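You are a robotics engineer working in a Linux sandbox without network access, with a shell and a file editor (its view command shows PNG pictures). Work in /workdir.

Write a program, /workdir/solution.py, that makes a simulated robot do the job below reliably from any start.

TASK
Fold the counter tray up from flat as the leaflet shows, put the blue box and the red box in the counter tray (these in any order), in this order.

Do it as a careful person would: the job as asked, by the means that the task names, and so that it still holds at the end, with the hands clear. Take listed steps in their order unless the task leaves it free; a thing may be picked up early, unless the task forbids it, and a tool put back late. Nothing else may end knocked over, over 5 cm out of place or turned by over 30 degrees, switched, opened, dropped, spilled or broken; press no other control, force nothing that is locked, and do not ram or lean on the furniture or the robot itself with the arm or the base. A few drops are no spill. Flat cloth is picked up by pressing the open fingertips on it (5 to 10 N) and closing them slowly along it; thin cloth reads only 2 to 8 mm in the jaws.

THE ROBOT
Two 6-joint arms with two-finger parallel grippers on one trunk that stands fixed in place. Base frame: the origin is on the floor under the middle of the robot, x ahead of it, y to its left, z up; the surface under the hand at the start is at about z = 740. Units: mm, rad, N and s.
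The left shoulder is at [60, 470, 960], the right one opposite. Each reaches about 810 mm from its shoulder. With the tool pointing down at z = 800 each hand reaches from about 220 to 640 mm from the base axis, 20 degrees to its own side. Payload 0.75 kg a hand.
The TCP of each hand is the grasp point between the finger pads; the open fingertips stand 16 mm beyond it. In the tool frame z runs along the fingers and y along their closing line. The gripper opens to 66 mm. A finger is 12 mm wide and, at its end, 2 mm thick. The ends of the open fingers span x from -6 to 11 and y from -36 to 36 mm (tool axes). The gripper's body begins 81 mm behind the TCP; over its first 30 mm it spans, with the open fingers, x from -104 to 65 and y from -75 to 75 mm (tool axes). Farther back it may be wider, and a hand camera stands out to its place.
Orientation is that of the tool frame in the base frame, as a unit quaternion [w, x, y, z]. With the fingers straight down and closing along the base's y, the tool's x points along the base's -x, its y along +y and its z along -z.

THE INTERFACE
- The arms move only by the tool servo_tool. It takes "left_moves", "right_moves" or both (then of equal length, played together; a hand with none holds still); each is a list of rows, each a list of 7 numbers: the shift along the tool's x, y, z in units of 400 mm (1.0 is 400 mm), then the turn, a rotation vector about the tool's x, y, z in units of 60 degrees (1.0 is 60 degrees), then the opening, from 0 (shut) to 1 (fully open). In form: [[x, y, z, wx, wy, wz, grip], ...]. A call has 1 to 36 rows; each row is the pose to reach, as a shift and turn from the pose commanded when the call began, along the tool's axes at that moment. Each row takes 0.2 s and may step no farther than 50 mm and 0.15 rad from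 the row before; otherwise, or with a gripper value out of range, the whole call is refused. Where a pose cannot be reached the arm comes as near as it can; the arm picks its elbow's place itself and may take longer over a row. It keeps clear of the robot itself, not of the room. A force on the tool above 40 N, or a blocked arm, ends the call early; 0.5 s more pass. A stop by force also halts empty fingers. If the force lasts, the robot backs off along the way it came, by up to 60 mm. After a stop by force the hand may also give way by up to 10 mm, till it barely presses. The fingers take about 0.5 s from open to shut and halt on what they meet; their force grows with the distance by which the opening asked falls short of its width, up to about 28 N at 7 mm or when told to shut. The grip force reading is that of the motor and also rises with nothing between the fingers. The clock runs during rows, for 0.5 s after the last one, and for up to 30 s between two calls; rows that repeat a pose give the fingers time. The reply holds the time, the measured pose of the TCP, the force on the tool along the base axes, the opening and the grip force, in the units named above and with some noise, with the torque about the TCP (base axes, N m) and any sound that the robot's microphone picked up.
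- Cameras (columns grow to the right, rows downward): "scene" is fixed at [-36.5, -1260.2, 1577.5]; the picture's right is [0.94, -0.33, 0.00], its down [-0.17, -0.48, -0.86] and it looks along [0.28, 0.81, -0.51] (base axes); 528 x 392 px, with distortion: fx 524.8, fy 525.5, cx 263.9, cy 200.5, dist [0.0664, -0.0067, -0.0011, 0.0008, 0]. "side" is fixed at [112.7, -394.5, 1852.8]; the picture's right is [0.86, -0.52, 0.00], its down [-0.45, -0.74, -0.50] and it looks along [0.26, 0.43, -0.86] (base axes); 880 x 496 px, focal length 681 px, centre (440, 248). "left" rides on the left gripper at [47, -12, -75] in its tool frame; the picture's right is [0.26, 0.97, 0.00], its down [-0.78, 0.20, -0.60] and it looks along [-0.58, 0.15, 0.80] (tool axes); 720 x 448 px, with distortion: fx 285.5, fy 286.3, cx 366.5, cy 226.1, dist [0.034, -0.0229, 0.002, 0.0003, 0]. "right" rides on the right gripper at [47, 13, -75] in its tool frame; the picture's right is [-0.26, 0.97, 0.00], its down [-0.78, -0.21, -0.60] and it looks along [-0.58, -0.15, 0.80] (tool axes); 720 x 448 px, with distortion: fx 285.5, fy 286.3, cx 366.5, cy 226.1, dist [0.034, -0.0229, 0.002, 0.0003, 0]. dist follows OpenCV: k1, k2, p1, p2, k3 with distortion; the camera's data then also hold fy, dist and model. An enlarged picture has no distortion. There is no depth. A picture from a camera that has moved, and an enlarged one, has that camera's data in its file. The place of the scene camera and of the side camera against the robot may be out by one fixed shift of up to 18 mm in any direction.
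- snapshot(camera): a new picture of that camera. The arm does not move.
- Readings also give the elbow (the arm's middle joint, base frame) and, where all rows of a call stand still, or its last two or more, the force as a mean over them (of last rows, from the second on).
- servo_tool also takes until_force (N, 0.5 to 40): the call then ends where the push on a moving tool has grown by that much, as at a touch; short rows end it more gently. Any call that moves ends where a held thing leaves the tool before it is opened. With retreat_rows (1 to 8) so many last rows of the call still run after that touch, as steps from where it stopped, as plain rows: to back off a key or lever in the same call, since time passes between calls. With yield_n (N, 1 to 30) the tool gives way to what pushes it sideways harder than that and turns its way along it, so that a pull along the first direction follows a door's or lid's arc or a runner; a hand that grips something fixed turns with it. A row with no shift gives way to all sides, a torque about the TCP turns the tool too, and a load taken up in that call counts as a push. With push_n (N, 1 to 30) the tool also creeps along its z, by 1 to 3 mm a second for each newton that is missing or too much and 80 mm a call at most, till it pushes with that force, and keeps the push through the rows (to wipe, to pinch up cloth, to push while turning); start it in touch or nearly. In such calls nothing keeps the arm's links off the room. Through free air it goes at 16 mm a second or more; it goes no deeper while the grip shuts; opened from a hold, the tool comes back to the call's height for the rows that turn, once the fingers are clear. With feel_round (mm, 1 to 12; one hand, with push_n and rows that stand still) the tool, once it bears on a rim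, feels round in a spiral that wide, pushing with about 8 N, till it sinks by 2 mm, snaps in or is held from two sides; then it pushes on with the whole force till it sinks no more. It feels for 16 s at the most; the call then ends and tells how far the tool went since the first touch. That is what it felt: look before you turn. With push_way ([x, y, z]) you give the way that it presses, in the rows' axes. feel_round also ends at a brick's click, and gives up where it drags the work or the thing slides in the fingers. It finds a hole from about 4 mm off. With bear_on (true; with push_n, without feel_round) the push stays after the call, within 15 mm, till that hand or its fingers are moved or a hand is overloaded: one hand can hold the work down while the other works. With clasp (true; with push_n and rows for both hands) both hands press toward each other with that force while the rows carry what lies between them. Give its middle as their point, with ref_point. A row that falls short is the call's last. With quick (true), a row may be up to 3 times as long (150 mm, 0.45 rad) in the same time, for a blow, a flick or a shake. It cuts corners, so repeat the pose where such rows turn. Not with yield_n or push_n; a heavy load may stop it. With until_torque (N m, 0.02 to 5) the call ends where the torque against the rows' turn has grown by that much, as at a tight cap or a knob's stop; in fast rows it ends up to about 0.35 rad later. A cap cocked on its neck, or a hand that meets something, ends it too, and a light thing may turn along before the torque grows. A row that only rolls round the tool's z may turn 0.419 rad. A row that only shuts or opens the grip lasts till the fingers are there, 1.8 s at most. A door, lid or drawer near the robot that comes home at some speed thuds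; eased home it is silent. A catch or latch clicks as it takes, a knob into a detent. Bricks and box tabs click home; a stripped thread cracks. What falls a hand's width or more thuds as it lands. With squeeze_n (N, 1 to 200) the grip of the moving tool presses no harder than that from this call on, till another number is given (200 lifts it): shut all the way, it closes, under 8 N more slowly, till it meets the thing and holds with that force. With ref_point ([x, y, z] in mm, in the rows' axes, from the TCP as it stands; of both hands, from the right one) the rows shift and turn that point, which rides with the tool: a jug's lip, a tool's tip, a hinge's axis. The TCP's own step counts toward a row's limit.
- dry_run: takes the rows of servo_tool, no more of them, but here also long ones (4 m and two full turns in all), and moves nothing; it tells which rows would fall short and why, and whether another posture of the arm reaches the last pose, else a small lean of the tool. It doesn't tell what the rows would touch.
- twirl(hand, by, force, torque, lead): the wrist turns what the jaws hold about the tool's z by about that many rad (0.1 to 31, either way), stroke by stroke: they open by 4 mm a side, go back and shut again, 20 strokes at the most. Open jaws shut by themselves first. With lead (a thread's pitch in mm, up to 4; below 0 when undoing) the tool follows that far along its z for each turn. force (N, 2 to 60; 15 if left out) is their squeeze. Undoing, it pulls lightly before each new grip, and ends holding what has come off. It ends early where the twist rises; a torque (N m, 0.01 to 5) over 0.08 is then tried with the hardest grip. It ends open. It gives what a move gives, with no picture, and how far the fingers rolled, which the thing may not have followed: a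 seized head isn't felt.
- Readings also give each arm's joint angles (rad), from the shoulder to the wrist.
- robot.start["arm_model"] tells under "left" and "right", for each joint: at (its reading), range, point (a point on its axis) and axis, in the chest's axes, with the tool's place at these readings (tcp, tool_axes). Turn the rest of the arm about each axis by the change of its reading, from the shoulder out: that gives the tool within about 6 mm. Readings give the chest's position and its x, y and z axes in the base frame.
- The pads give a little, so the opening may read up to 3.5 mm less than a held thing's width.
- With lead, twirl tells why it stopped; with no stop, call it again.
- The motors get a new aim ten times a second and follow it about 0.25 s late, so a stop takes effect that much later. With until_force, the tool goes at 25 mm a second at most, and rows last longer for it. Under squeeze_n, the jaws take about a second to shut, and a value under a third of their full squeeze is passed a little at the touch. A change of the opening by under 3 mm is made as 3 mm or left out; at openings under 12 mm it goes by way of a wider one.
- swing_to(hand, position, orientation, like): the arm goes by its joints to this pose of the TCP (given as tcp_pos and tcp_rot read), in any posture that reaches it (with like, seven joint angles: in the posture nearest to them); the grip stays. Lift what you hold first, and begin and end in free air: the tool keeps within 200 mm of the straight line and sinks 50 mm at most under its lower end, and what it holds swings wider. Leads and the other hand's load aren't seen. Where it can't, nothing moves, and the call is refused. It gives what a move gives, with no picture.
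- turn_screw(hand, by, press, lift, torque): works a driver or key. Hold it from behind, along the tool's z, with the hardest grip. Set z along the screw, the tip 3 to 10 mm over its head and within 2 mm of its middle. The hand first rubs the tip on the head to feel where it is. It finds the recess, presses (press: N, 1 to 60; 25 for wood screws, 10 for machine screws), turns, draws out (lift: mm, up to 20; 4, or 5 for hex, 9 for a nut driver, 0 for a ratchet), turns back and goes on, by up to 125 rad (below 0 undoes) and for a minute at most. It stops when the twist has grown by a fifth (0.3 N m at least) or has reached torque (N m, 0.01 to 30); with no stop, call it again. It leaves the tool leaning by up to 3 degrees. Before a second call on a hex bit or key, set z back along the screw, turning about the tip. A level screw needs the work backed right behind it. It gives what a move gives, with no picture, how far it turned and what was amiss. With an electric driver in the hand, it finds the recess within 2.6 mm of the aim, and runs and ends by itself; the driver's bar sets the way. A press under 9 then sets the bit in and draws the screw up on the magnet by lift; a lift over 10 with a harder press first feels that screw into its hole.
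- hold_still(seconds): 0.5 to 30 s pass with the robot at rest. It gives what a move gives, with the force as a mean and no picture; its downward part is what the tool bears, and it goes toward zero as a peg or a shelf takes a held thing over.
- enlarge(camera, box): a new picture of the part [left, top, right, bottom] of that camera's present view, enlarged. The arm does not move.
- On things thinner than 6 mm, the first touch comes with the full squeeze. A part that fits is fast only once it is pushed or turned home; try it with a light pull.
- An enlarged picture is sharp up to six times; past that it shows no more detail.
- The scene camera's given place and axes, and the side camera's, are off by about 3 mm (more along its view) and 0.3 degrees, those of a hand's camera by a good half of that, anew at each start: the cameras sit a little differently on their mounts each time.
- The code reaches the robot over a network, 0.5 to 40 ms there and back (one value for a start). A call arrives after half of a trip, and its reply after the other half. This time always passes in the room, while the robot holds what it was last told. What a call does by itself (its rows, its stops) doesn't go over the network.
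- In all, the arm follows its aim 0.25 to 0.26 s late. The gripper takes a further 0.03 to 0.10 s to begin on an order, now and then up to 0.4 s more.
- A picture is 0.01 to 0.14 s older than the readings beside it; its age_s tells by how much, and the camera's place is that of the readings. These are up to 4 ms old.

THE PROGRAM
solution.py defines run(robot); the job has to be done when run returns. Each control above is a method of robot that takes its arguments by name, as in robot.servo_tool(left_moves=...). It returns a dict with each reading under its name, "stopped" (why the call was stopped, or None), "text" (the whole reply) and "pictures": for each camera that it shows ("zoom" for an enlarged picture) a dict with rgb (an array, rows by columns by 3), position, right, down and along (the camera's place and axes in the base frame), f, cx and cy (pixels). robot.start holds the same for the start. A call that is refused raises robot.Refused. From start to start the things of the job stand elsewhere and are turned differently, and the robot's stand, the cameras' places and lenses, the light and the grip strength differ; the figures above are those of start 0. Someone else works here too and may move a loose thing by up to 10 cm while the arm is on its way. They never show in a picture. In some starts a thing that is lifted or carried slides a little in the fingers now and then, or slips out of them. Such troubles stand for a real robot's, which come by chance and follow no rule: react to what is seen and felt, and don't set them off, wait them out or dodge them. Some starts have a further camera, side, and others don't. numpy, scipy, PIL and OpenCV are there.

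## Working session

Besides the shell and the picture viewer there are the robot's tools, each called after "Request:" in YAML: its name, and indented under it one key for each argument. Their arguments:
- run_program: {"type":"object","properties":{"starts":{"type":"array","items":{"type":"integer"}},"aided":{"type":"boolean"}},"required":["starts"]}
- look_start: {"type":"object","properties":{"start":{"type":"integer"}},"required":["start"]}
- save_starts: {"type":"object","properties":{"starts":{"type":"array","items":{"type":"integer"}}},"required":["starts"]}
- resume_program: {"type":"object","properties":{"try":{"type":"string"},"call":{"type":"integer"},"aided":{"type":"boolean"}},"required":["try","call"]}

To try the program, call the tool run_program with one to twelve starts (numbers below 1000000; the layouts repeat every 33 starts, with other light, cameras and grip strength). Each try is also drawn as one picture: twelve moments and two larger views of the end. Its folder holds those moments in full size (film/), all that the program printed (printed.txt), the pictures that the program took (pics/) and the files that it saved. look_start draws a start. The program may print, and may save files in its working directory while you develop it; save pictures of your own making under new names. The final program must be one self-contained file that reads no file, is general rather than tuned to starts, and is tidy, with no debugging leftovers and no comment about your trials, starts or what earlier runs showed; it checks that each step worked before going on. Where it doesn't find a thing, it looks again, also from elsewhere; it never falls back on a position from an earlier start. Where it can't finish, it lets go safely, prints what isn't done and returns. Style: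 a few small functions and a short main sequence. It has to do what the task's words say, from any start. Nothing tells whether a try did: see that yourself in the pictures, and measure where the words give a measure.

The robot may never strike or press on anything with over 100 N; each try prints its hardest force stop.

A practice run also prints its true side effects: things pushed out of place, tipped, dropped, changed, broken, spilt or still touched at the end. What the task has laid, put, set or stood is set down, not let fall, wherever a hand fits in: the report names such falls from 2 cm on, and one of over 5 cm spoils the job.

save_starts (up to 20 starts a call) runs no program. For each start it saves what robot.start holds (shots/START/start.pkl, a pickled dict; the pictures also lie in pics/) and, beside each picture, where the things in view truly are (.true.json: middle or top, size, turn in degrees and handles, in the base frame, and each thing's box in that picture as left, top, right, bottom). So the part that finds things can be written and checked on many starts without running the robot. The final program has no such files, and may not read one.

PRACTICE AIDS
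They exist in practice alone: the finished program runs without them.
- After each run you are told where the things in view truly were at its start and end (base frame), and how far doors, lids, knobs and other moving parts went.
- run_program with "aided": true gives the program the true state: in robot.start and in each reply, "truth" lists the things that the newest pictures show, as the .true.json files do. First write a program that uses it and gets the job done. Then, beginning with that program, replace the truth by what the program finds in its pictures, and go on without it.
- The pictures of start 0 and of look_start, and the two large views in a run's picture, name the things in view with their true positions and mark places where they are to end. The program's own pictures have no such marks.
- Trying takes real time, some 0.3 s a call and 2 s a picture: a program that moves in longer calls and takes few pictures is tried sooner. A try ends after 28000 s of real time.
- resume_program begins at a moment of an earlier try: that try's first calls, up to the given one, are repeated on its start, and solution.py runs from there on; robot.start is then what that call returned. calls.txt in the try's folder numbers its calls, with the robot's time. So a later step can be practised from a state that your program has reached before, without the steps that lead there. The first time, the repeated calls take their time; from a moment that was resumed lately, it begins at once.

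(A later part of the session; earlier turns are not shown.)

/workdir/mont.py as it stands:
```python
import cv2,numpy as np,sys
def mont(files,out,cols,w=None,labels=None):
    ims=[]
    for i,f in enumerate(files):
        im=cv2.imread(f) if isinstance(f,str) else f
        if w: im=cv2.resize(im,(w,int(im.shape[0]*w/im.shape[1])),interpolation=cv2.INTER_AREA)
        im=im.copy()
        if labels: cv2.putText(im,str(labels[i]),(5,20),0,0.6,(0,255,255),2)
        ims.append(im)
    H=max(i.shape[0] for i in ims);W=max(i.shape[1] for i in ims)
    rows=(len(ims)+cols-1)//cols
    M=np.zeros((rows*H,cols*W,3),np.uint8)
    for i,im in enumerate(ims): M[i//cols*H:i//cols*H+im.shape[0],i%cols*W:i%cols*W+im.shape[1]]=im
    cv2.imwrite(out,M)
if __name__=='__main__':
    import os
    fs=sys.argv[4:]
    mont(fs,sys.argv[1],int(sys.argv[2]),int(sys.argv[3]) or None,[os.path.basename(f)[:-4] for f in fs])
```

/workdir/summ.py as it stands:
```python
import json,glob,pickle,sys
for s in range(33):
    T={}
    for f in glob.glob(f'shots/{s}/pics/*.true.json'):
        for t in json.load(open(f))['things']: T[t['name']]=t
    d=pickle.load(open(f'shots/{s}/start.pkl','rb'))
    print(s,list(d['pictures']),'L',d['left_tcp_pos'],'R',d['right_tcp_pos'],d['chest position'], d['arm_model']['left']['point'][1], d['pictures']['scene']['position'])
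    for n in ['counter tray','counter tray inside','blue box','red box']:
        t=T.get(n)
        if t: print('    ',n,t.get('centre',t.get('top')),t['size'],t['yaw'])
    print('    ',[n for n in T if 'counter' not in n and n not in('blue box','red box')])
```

View /workdir/v/sideA.png

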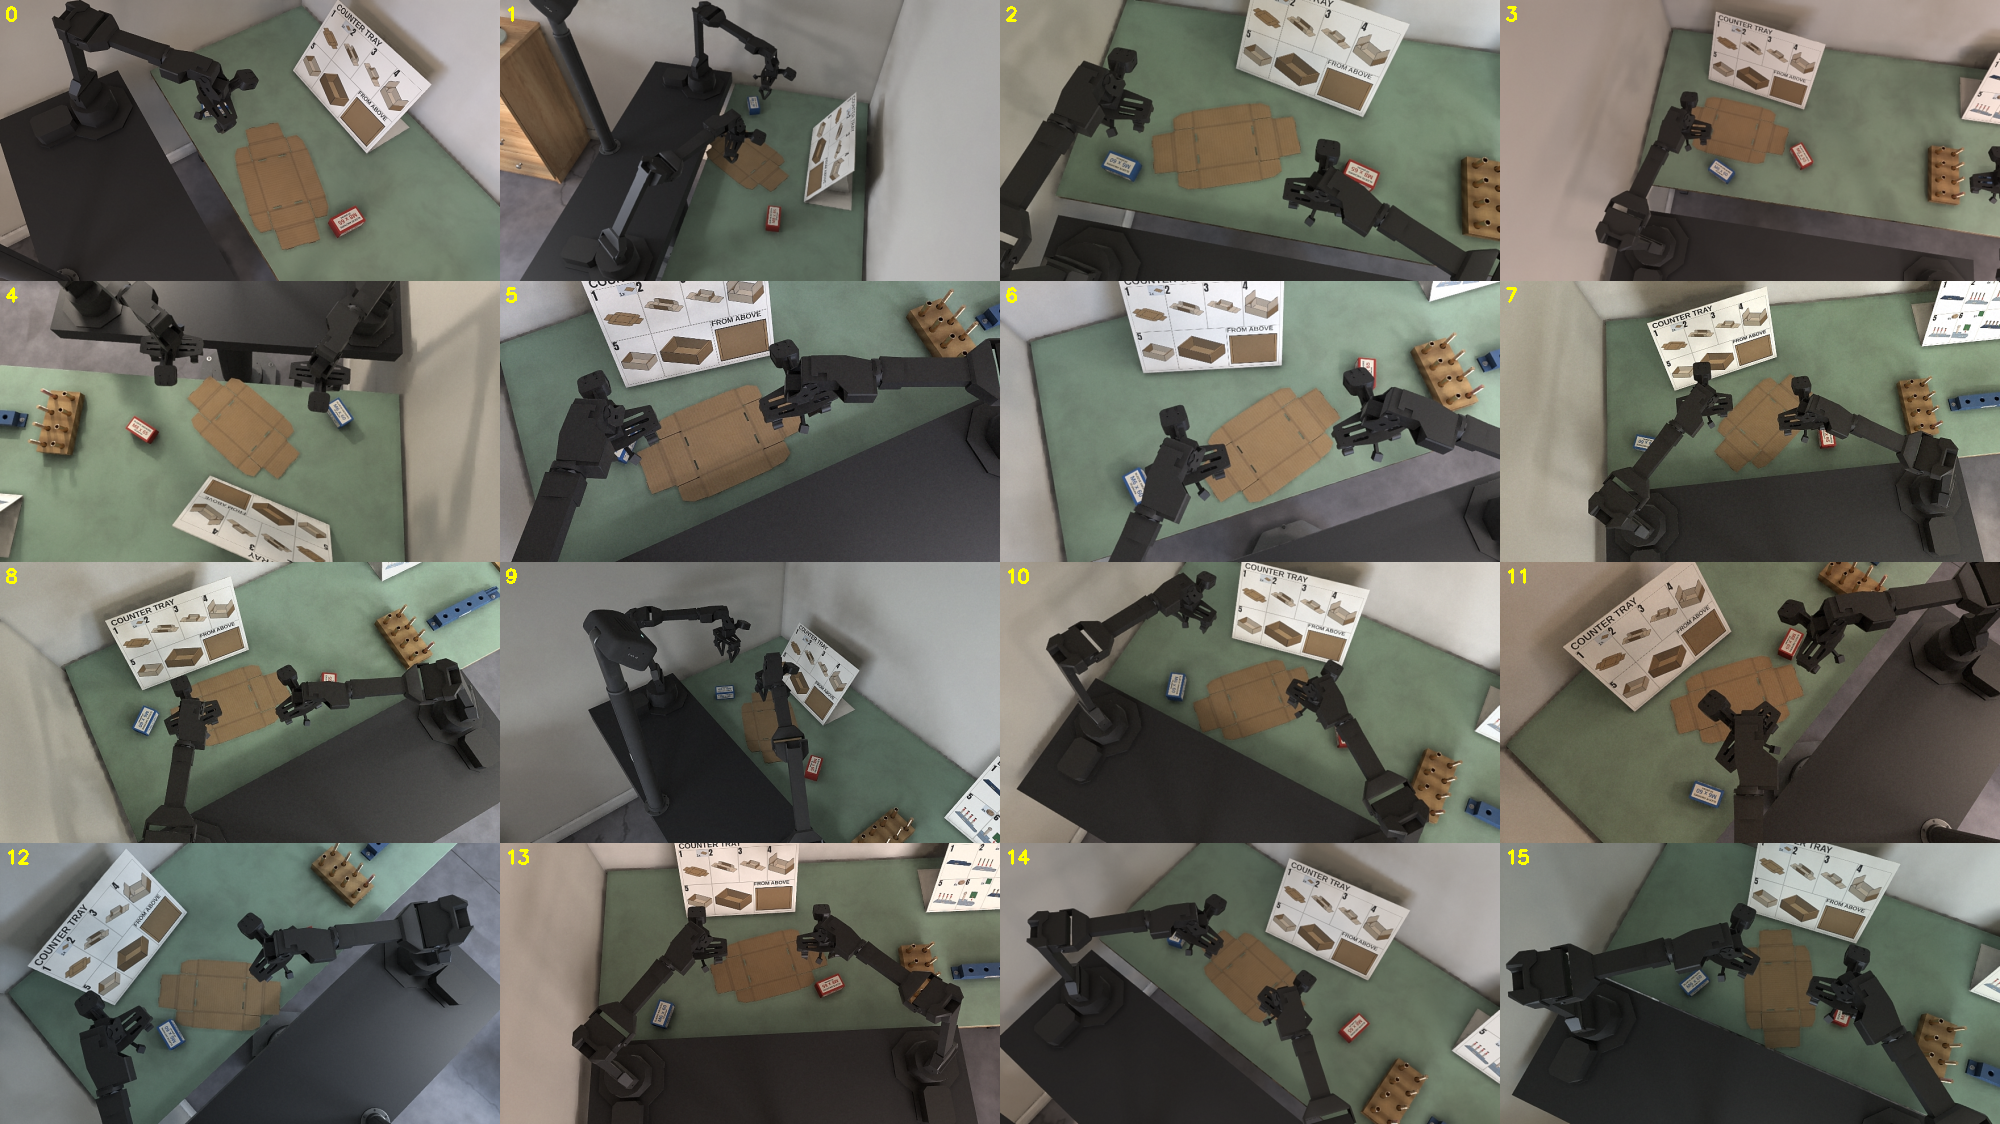

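View /workdir/v/sceneA.png

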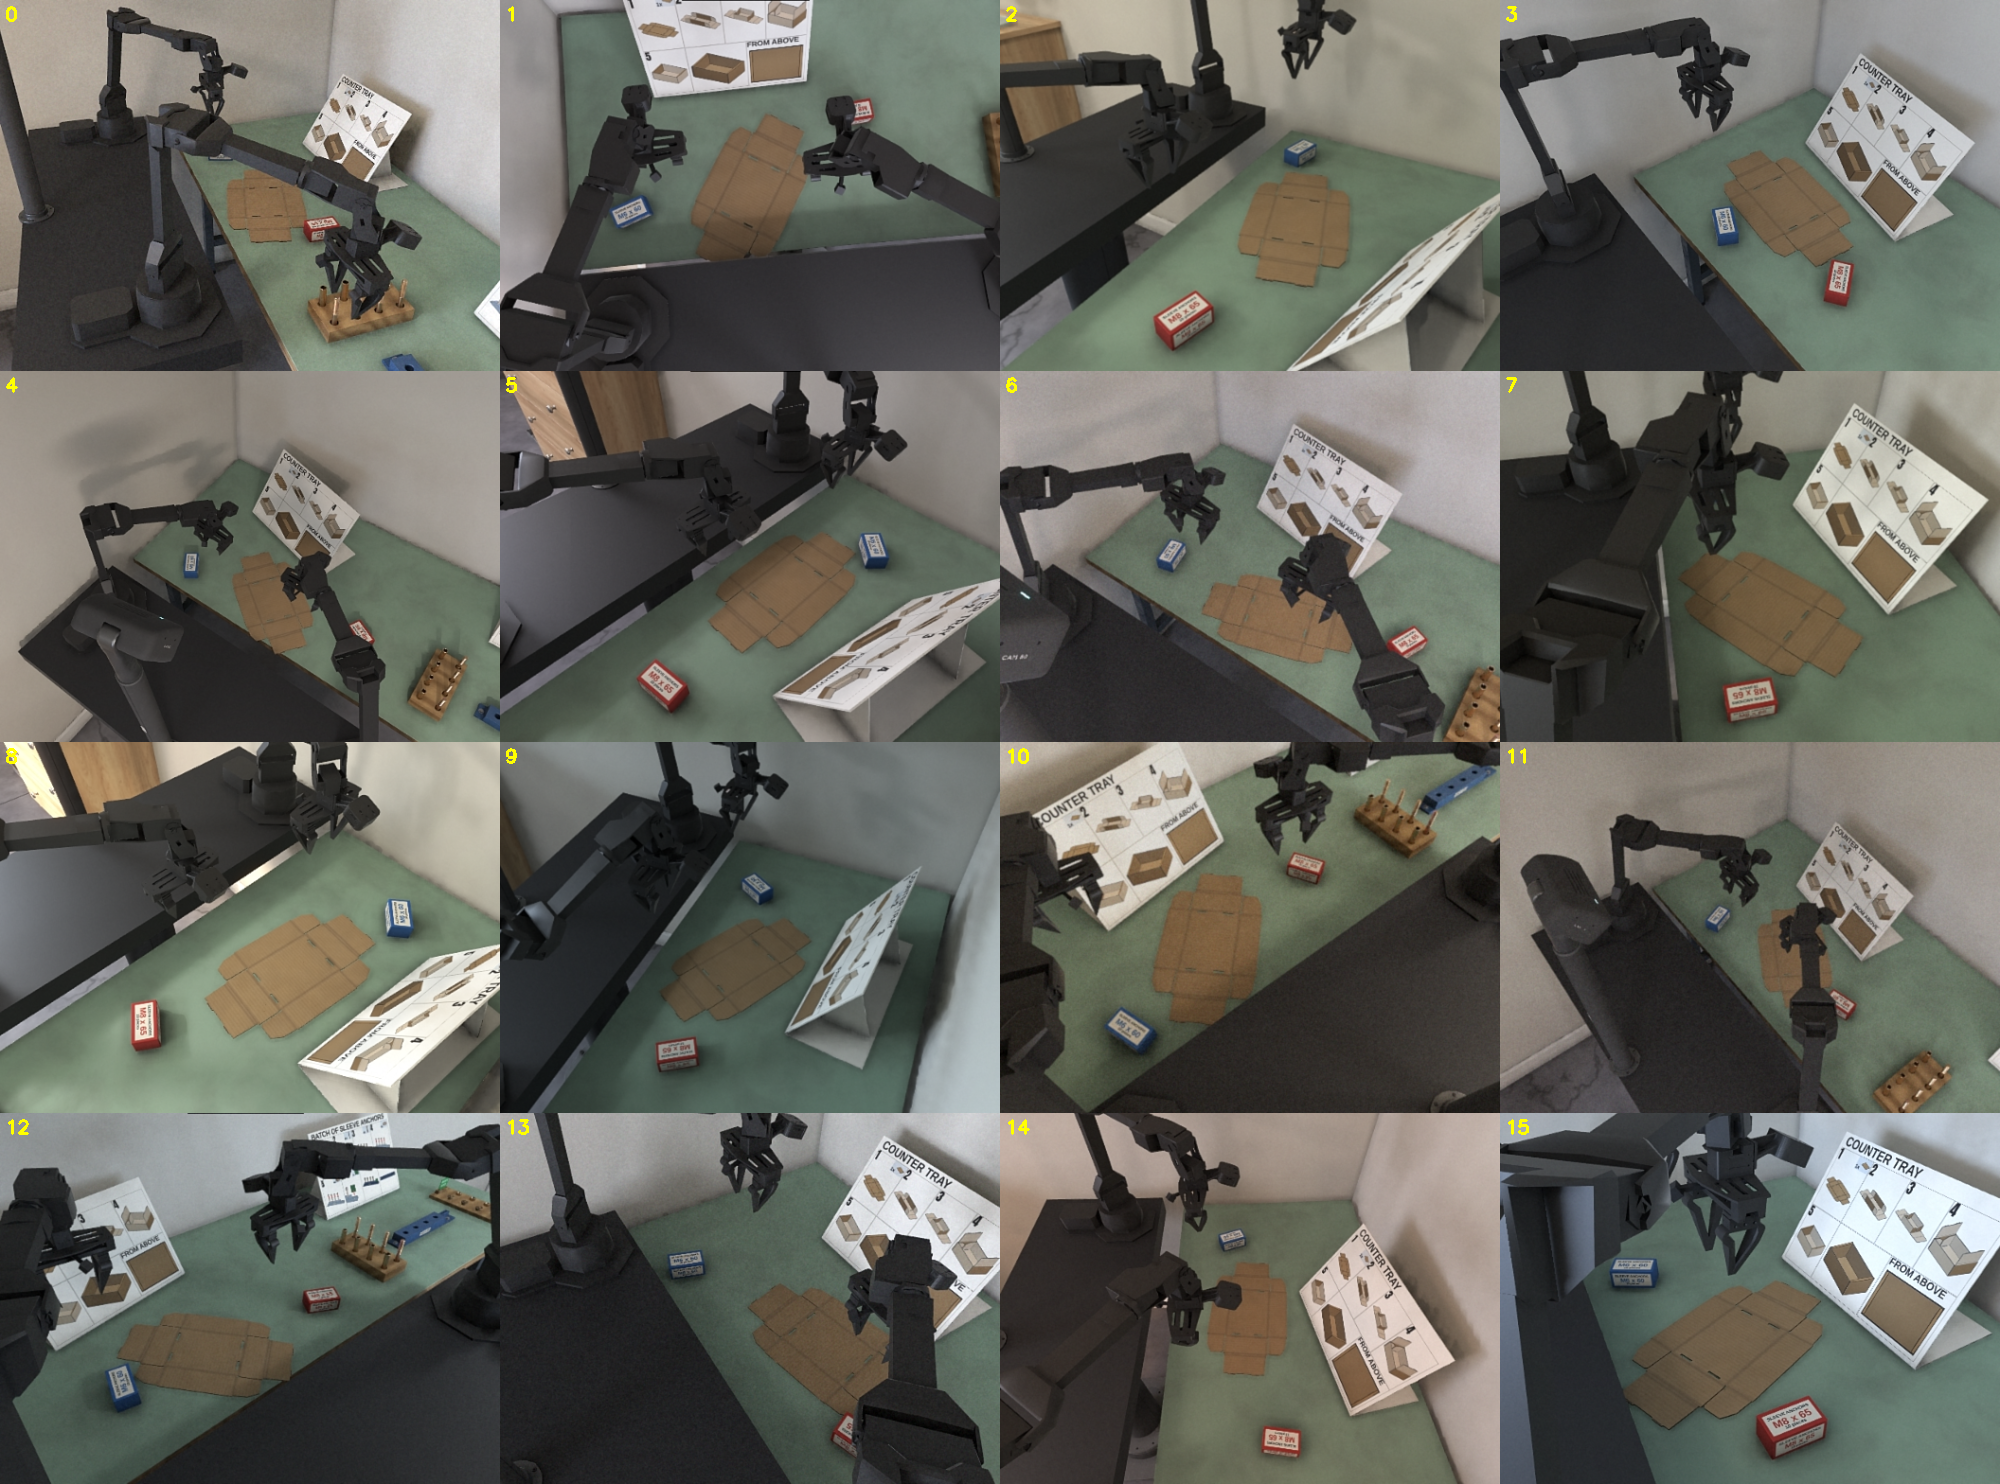

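```bash
cd /workdir; cat > solution.py <<'E'
def run(robot):
    robot.enlarge(camera='side', box=[200,0,510,175])
    robot.enlarge(camera='side', box=[230,170,560,400])
    robot.enlarge(camera='scene', box=[200,160,400,310])
    robot.enlarge(camera='scene', box=[280,160,400,250])
    robot.enlarge(camera='scene', box=[300,0,470,130])
    r=robot.enlarge(camera='scene', box=[150,70,320,200])
    print(r['text'])
E
python3 - <<'E'
import cv2
for s in [5,13,2]:
  for c in ['side','scene']: print(s,c,cv2.imread(f'/workdir/shots/{s}/pics/000_{c}.png').shape)
E
```

```text
5 side (496, 880, 3)
5 scene (392, 528, 3)
13 side (496, 880, 3)
13 scene (392, 528, 3)
2 side (496, 880, 3)
2 scene (392, 528, 3)
```

Request:
run_program:
  starts: [5]
  aided: true

```text
start 5: the program ran to its end; ended at 0 s after 6 calls; force stops 0; side effects: none; picture: runs/003_start5/film.png
truly, at the start (base frame, mm): counter tray middle [362.0, 149.0, 741.0], turned -90.0 degrees; blue box middle [452.0, 384.0, 761.0], turned -43.0 degrees; counter tray inside top [366.0, 149.0, 743.0], turned -90.0 degrees; red box middle [370.0, -232.0, 761.0], turned 8.0 degrees; counter tray right front ear middle [271.0, 32.0, 741.0], turned to 0.0 degrees (shut 90.0, open 0.0); counter tray right wall top middle [363.0, -4.0, 741.0], turned to 0.0 degrees (shut 90.0, open 0.0); counter tray right outer wall middle [362.0, 29.0, 741.0], turned to 0.0 degrees (shut 90.0, open 0.0); counter tray right inner wall middle [363.0, -35.0, 741.0], turned to 0.0 degrees (shut 90.0, open 0.0); counter tray left inner wall middle [361.0, 333.0, 741.0], turned to 0.0 degrees (shut 90.0, open 0.0); counter tray left wall top middle [361.0, 301.0, 741.0], turned to 0.0 degrees (shut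 90.0, open 0.0); counter tray left outer wall middle [361.0, 269.0, 741.0], turned to 0.0 degrees (shut 90.0, open 0.0); counter tray left front ear middle [270.0, 264.0, 741.0], turned to 0.0 degrees (shut 90.0, open 0.0); counter tray front wall middle [269.0, 148.0, 741.0], turned to 0.0 degrees (shut 90.0, open 0.0); counter tray left back ear middle [453.0, 265.0, 741.0], turned to 0.0 degrees (shut 90.0, open 0.0); counter tray right back ear middle [454.0, 33.0, 741.0], turned to 0.0 degrees (shut 90.0, open 0.0); counter tray back wall middle [455.0, 149.0, 741.0], turned to 0.0 degrees (shut 90.0, open 0.0)
truly, at the end (base frame, mm): counter tray middle [362.0, 149.0, 741.0], turned -90.0 degrees; blue box middle [452.0, 384.0, 761.0], turned -43.0 degrees; counter tray inside top [366.0, 149.0, 743.0], turned -90.0 degrees; red box middle [370.0, -232.0, 761.0], turned 8.0 degrees; counter tray right front ear middle [271.0, 32.0, 741.0], turned to 0.0 degrees (shut 90.0, open 0.0); counter tray right wall top middle [363.0, -4.0, 741.0], turned to 0.0 degrees (shut 90.0, open 0.0); counter tray right outer wall middle [362.0, 29.0, 741.0], turned to 0.0 degrees (shut 90.0, open 0.0); counter tray right inner wall middle [363.0, -35.0, 741.0], turned to 0.0 degrees (shut 90.0, open 0.0); counter tray left inner wall middle [361.0, 333.0, 741.0], turned to 0.0 degrees (shut 90.0, open 0.0); counter tray left wall top middle [361.0, 301.0, 741.0], turned to 0.0 degrees (shut 90.0, open 0.0); counter tray left outer wall middle [361.0, 269.0, 741.0], turned to 0.0 degrees (shut 90.0, open 0.0); counter tray left front ear middle [270.0, 264.0, 741.0], turned to 0.0 degrees (shut 90.0, open 0.0); counter tray front wall middle [269.0, 148.0, 741.0], turned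 to 0.0 degrees (shut 90.0, open 0.0); counter tray left back ear middle [453.0, 265.0, 741.0], turned to 0.0 degrees (shut 90.0, open 0.0); counter tray right back ear middle [454.0, 33.0, 741.0], turned to 0.0 degrees (shut 90.0, open 0.0); counter tray back wall middle [455.0, 149.0, 741.0], turned to 0.0 degrees (shut 90.0, open 0.0)
truly, parts that move: counter tray right front ear turns from 90 (shut) to 0 (open) degrees: 0 at the start, 0 to 0 on the way, 0 at the end; counter tray right wall top turns from 90 (shut) to 0 (open) degrees: 0 at the start, 0 to 0 on the way, 0 at the end; counter tray right outer wall turns from 90 (shut) to 0 (open) degrees: 0 at the start, 0 to 0 on the way, 0 at the end; counter tray right inner wall turns from 90 (shut) to 0 (open) degrees: 0 at the start, 0 to 0 on the way, 0 at the end; counter tray left inner wall turns from 90 (shut) to 0 (open) degrees: 0 at the start, 0 to 0 on the way, 0 at the end; counter tray left wall top turns from 90 (shut) to 0 (open) degrees: 0 at the start, 0 to 0 on the way, 0 at the end; counter tray left outer wall turns from 90 (shut) to 0 (open) degrees: 0 at the start, 0 to 0 on the way, 0 at the end; counter tray left front ear turns from 90 (shut) to 0 (open) degrees: 0 at the start, 0 to 0 on the way, 0 at the end
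3.05 times; it has an f, cx and cy of its own
```

```bash
cd /workdir; ls -R runs | head -60; cat runs/003_start5/calls.txt; python3 mont.py v/a.png 3 660 runs/003_start5/pics/*zoom*.png
```

```text
runs:
003_start5

runs/003_start5:
calls.txt
film
film.png
pics
printed.txt
solution.py

runs/003_start5/film:
00_0s.png
01_0s.png
02_0s.png
03_0s.png
04_0s.png
05_0s.png
06_0s.png
07_0s.png
08_0s.png
09_0s.png
10_0s.png
11_0s.png

runs/003_start5/pics:
000_left.json
000_left.png
000_right.json
000_right.png
000_scene.json
000_scene.png
000_side.json
000_side.png
001_zoom.json
001_zoom.png
002_zoom.json
002_zoom.png
003_zoom.json
003_zoom.png
004_zoom.json
004_zoom.png
005_zoom.json
005_zoom.png
006_zoom.json
006_zoom.png
1 0.1 s enlarge
2 0.1 s enlarge
3 0.1 s enlarge
4 0.1 s enlarge
5 0.2 s enlarge
6 0.2 s enlarge
```

View /workdir/v/a.png

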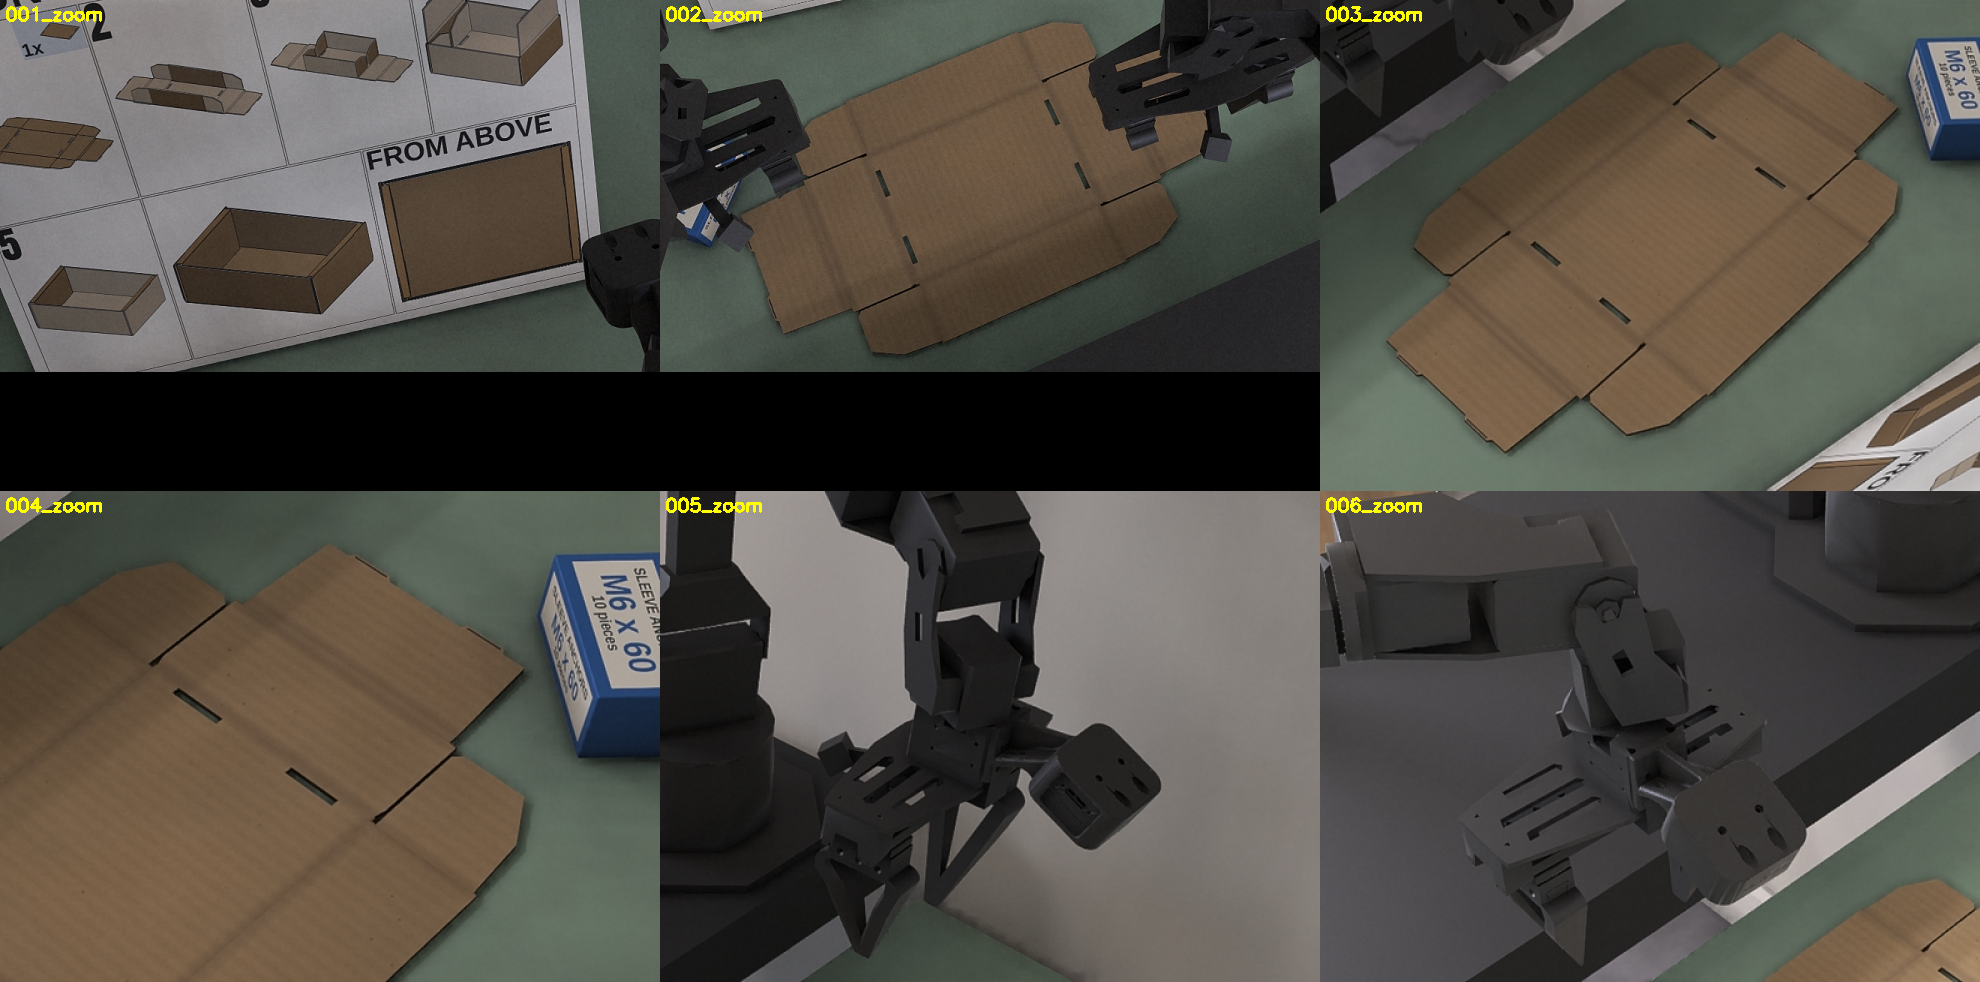

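```bash
cd /workdir
cat > lib0.py <<'E'
import numpy as np, pickle, time
from scipy.spatial.transform import Rotation as Rot, Slerp
Z=np.array([0,0,1.])
def unit(v):
    v=np.asarray(v,float); return v/np.linalg.norm(v)
def qmat(q): return Rot.from_quat([q[1],q[2],q[3],q[0]]).as_matrix()
def rot(axis,deg): return Rot.from_rotvec(unit(axis)*np.radians(deg)).as_matrix()
def frame(z,y):
    z=unit(z); y=np.asarray(y,float); y=unit(y-z*(y@z)); return np.column_stack([np.cross(y,z),y,z])
class Rig:
    def __init__(s,robot):
        s.robot=robot; s.last=robot.start; s.log=[]
        s.cmd={h:s.pose(h) for h in('left','right')}
        s.grip={h:min(1,robot.start[h+'_gripper_width']/66) for h in s.cmd}
    def pose(s,h): return np.array(s.last[h+'_tcp_pos'],float),qmat(s.last[h+'_tcp_rot'])
    def force(s,h): return np.array(s.last[h+'_ft_force'])
    def note(s,r,tag=''):
        s.last=r
        s.log.append((tag,{k:v for k,v in r.items() if k!='pictures'},dict(s.cmd)))
        pickle.dump(s.log,open('log.pkl','wb'))
    def move(s,step=40,turn=0.14,hold=0,tag='',opts={},**way):
        """way: hand -> list of (p,R,grip)"""
        n=len(next(iter(way.values())))
        prev={h:(*s.cmd[h],s.grip[h]) for h in way}; rows={h:[] for h in way}
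        for i in range(n):
            k=1
            for h in way:
                p,R,g=way[h][i]
                k=max(k,np.linalg.norm(p-prev[h][0])/step,Rot.from_matrix(prev[h][1].T@R).magnitude()/turn)
            k=int(np.ceil(k))
            for h in way:
                p,R,g=way[h][i]; p=np.asarray(p,float); p0,R0,g0=prev[h]
                g=g0 if g is None else g
                rv=Rot.from_matrix(R0.T@R).as_rotvec()
                for j in range(1,k+1): rows[h].append((p0+(p-p0)*j/k,R0@Rot.from_rotvec(rv*j/k).as_matrix(),g))
                prev[h]=(p,R,g)
        for h in way: rows[h]+=[rows[h][-1]]*hold
        N=len(next(iter(rows.values())))
        for a in range(0,N,36):
            args={}
            for h in way:
                p0,R0=s.cmd[h]
                args[h+'_moves']=[[*(R0.T@(p-p0)/400),*(Rot.from_matrix(R0.T@R).as_rotvec()/np.radians(60)),g] for p,R,g in rows[h][a:a+36]]
                args[h+'_moves']=[[float(x) for x in r] for r in args[h+'_moves']]
            r=s.robot.servo_tool(**args,**opts)
            for h in way:
                p,R,g=rows[h][a:a+36][-1]; s.cmd[h]=(p,R); s.grip[h]=g
            s.note(r,tag)
            if r['stopped']:
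                print('STOP',tag,r['stopped'])
                return r
        return r
    def show(s,h,tag=''):
        p,R=s.pose(h); c,C=s.cmd[h]
        print(tag,h,'t',s.last['time'],'p',p.round(1),'err',(p-c).round(1),'rot',np.degrees(Rot.from_matrix(R@C.T).as_rotvec()).round(1),'F',s.force(h),'w',s.last[h+'_gripper_width'],'q',s.last[h+'_joint angles'])
    def truth(s):
        return {t['name'].replace('counter tray ',''):t for t in s.last['truth']} if isinstance(s.last['truth'],list) else s.last['truth']
E
cat > e1.py <<'E'
def run(robot):
    G=Rig(robot)
    print(str(robot.start['truth'])[:300])
    D=frame([0,0,-1],[0,1,0])
    t=time.time()
    r=G.move(left=[(np.array([380,230,900.]),D,0)],right=[(np.array([350,-300,1000.]),D,1)])
    print(r['text'],list(r.keys()),list(r['pictures']),time.time()-t)
    G.show('left');G.show('right')
    for d in [[2,0,0]]*3+[[-2,0,0]]*5+[[0,0,2]]*5+[[0,0,-2]]*5:
        G.move(left=[(G.cmd['left'][0]+d,D,0)]);G.show('left',str(d))
    print(time.time()-t)
    G.move(left=[(np.array([380,290,790.]),D,0)]);G.show('left')
    for i in range(12):
        G.move(left=[(G.cmd['left'][0]+[0,0,-4],D,0)]);G.show('left')
    G.move(left=[(np.array([380,290,790.]),D,0)]);G.show('left')
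    r=G.move(left=[(np.array([380,290,730.]),D,0)],step=4,opts=dict(until_force=5));G.show('left');print(r['text'])
    r=G.move(left=[(G.cmd['left'][0],D,0)]);G.show('left')
    r=G.move(left=[(G.cmd['left'][0]+[0,0,40],D,0)]);G.show('left')
    print(robot.dry_run(left_moves=[[-1,0,0,0,0,0,0]])['text'])
    print(time.time()-t)
E
cat lib0.py e1.py > solution.py; python3 -c "import mujoco" ; python3 -c "import numba"; which gcc g++; python3 -c "import cv2,scipy,numpy;print(cv2.__version__,scipy.__version__,numpy.__version__)"
```

```text
4.12.0 1.16.1 2.3.5
Traceback (most recent call last):
  File "<string>", line 1, in <module>
    import numba
ModuleNotFoundError: No module named 'numba'
which: no gcc in (/usr/local/sbin:/usr/local/bin:/usr/sbin:/usr/bin:/sbin:/bin)
which: no g++ in (/usr/local/sbin:/usr/local/bin:/usr/sbin:/usr/bin:/sbin:/bin)
```

Request:
run_program:
  starts: [31]
  aided: true

```text
start 31: the program ran to its end; ended at 31 s after 37 calls; force stops 0; side effects: none; picture: runs/004_start31/film.png
truly, at the start (base frame, mm): counter tray middle [393.0, 17.0, 741.0], turned 85.0 degrees; blue box middle [496.0, 421.0, 761.0], turned 148.0 degrees; counter tray inside top [389.0, 17.0, 743.0], turned 85.0 degrees; red box middle [563.0, -255.0, 761.0], turned -28.0 degrees; long anchor bolt middle [357.0, -570.0, 798.0], turned -90.0 degrees; long anchor bolt middle [301.0, -570.0, 798.0], turned -90.0 degrees; long anchor bolt middle [413.0, -570.0, 798.0], turned -90.0 degrees; long anchor bolt middle [469.0, -570.0, 798.0], turned -90.0 degrees; long slit sleeve middle [357.0, -510.0, 786.0], turned -115.0 degrees; long slit sleeve middle [301.0, -510.0, 786.0], turned -80.0 degrees; drilled bolt holder middle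 [385.0, -540.0, 757.0], turned -90.0 degrees; long slit sleeve middle [413.0, -510.0, 786.0], turned -55.0 degrees; long slit sleeve middle [469.0, -510.0, 786.0], turned -90.0 degrees; counter tray right inner wall middle [409.0, 200.0, 741.0], turned to 0.0 degrees (shut 90.0, open 0.0); counter tray right wall top middle [407.0, 169.0, 741.0], turned to 0.0 degrees (shut 90.0, open 0.0); counter tray right back ear middle [312.0, 140.0, 741.0], turned to 0.0 degrees (shut 90.0, open 0.0)
truly, at the end (base frame, mm): counter tray middle [393.0, 17.0, 741.0], turned 85.0 degrees; blue box middle [496.0, 421.0, 761.0], turned 148.0 degrees; counter tray inside top [389.0, 17.0, 743.0], turned 85.0 degrees; red box middle [563.0, -255.0, 761.0], turned -28.0 degrees; counter tray right inner wall middle [409.0, 200.0, 741.0], turned to 0.0 degrees (shut 90.0, open 0.0); counter tray right wall top middle [407.0, 169.0, 741.0], turned to 0.0 degrees (shut 90.0, open 0.0); counter tray right outer wall middle [404.0, 136.0, 741.0], turned to 0.0 degrees (shut 90.0, open 0.0); counter tray right back ear middle [312.0, 140.0, 741.0], turned to 0.0 degrees (shut 90.0, open 0.0); counter tray right front ear middle [495.0, 124.0, 741.0], turned to 0.0 degrees (shut 90.0, open 0.0); counter tray back wall middle [301.0, 25.0, 741.0], turned to 0.0 degrees (shut 90.0, open 0.0); counter tray left inner wall middle [377.0, -167.0, 741.0], turned to 0.0 degrees (shut 90.0, open 0.0); long slit sleeve middle [357.0, -510.0, 786.0], turned -115.0 degrees; counter tray front wall middle [486.0, 9.0, 741.0], turned to 0.0 degrees (shut 90.0, open 0.0); long slit sleeve middle [301.0, -510.0, 786.0], turned -80.0 degrees; counter tray left wall top middle [380.0, -135.0, 741.0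], turned to 0.0 degrees (shut 90.0, open 0.0); long slit sleeve middle [413.0, -510.0, 786.0], turned -55.0 degrees
truly, parts that move: counter tray right inner wall turns from 90 (shut) to 0 (open) degrees: 0 at the start, 0 to 0 on the way, 0 at the end; counter tray right wall top turns from 90 (shut) to 0 (open) degrees: 0 at the start, 0 to 0 on the way, 0 at the end; counter tray right back ear turns from 90 (shut) to 0 (open) degrees: 0 at the start, 0 to 0 on the way, 0 at the end; counter tray right outer wall turns from 90 (shut) to 0 (open) degrees: 0 at the start, 0 to 0 on the way, 0 at the end; counter tray right front ear turns from 90 (shut) to 0 (open) degrees: 0 at the start, 0 to 0 on the way, 0 at the end; counter tray back wall turns from 90 (shut) to 0 (open) degrees: 0 at the start, 0 to 0 on the way, 0 at the end; counter tray front wall turns from 90 (shut) to 0 (open) degrees: 0 at the start, 0 to 0 on the way, 0 at the end; counter tray left inner wall turns from 90 (shut) to 0 (open) degrees: 0 at the start, 0 to 0 on the way, 0 at the end
eft t 23.5 p [383.2 287.  760.1] err [ 3.2 -3.   6.1] rot [-0.3 -0.5 -0.2] F [ 1.1 -1.2  3.9] w 0.0 q [0.515, 0.473, 0.0, 2.026, 0.002, 0.632, 0.51]
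 left t 24.2 p [383.  287.  755.8] err [ 3.  -3.   5.8] rot [-0.3 -0.5 -0.2] F [ 0.2 -0.2  3.8] w 0.0 q [0.515, 0.485, 0.0, 2.026, 0.002, 0.62, 0.51]
 left t 24.9 p [383.1 287.1 755.7] err [ 3.1 -2.9  9.7] rot [-0.3 -0.6 -0.2] F [-3.1  2.4 17.1] w 0.0 q [0.515, 0.485, 0.0, 2.028, 0.002, 0.618, 0.508]
 left t 25.7 p [383.3 287.1 755.7] err [ 3.3 -2.9 13.7] rot [-0.3 -0.6 -0.2] F [-7.5  5.8 26.1] w 0.0 q [0.515, 0.485, 0.0, 2.028, 0.002, 0.618, 0.508]
 left t 26.6 p [377.  290.2 781.3] err [-3.   0.2 -8.7] rot [ 0.5  1.1 -0.2] F [ 1.9 -1.1 -5.6] w 0.0 q [0.515, 0.414, 0.0, 2.028, 0.003, 0.721, 0.506]
STOP  stopped in row 12 (left hand): the force on the tool changed by as much as was asked; the commanded pose now lies on the row's line, as far along as the tool got
 left t 29.6 p [382.7 287.5 755.2] err [ 2.7 -2.5 25.2] rot [-0.2 -0.5 -0.2] F [ 2.  -1.6  5.1] w 0.0 q [0.515, 0.485, 0.0, 2.028, 0.0, 0.621, 0.511]
time: 29.6
left_tcp_pos: [382.7, 287.5, 755.2]
left_tcp_rot: [0.004, 0.002, 1.0, -0.002]
left_ft_force: [2.0, -1.6, 5.1]
left_torque: [-0.06, 0.03, 0.02]
left_gripper_width: 0.0
left_grip_force: 24.4
left_joint angles: [0.515, 0.485, 0.0, 2.028, 0.0, 0.621, 0.511]
left_elbow: [227.0, 375.1, 1198.0]
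right_tcp_pos: [348.7, -301.6, 998.8]
right_tcp_rot: [0.003, 0.0, 1.0, -0.009]
right_ft_force: [-2.9, -1.2, -1.7]
right_torque: [0.11, -0.16, 0.02]
right_gripper_width: 66.0
right_grip_force: 0.0
right_joint angles: [0.538, -0.058, 0.0, 1.845, -0.017, 1.36, 0.541]
right_elbow: [96.0, -448.0, 1263.0]
left joints allow a turn about the tool's z of: [3.491, -2.443]
chest position: [0.0, -0.2, 960.1]
chest axes: [[1.0, 0.0, 0.0001], [0.0, 1.0, 0.0001], [-0.0001, -0.0001, 1.0]]
stopped in row 12 (left hand): the force on the tool changed by as much as was asked; the commanded pose now lies on the row's line, as far along as the tool got
 left t 30.3 p [382.6 287.4 755.3] err [ 2.6 -2.6 25.3] rot [-0.3 -0.3 -0.2] F [ 2.5 -0.5  0.1] w 0.0 q [0.513, 0.485, 0.0, 2.028, 0.007, 0.621, 0.503]
 left t 31.0 p [376.7 289.8 786.8] err [-3.3 -0.2 16.8] rot [ 0.2  1.  -0.2] F [ 0.3 -1.2 -4.4] w 0.0 q [0.513, 0.4, 0.0, 2.028, 0.009, 0.733, 0.501]
left hand would fall short: row 1 (row 1: joint 2 at its end (1 is at the shoulder); short by 145.0 mm and 0.0 rad; no clear posture reaches the last pose from here)
19.881230115890503
```

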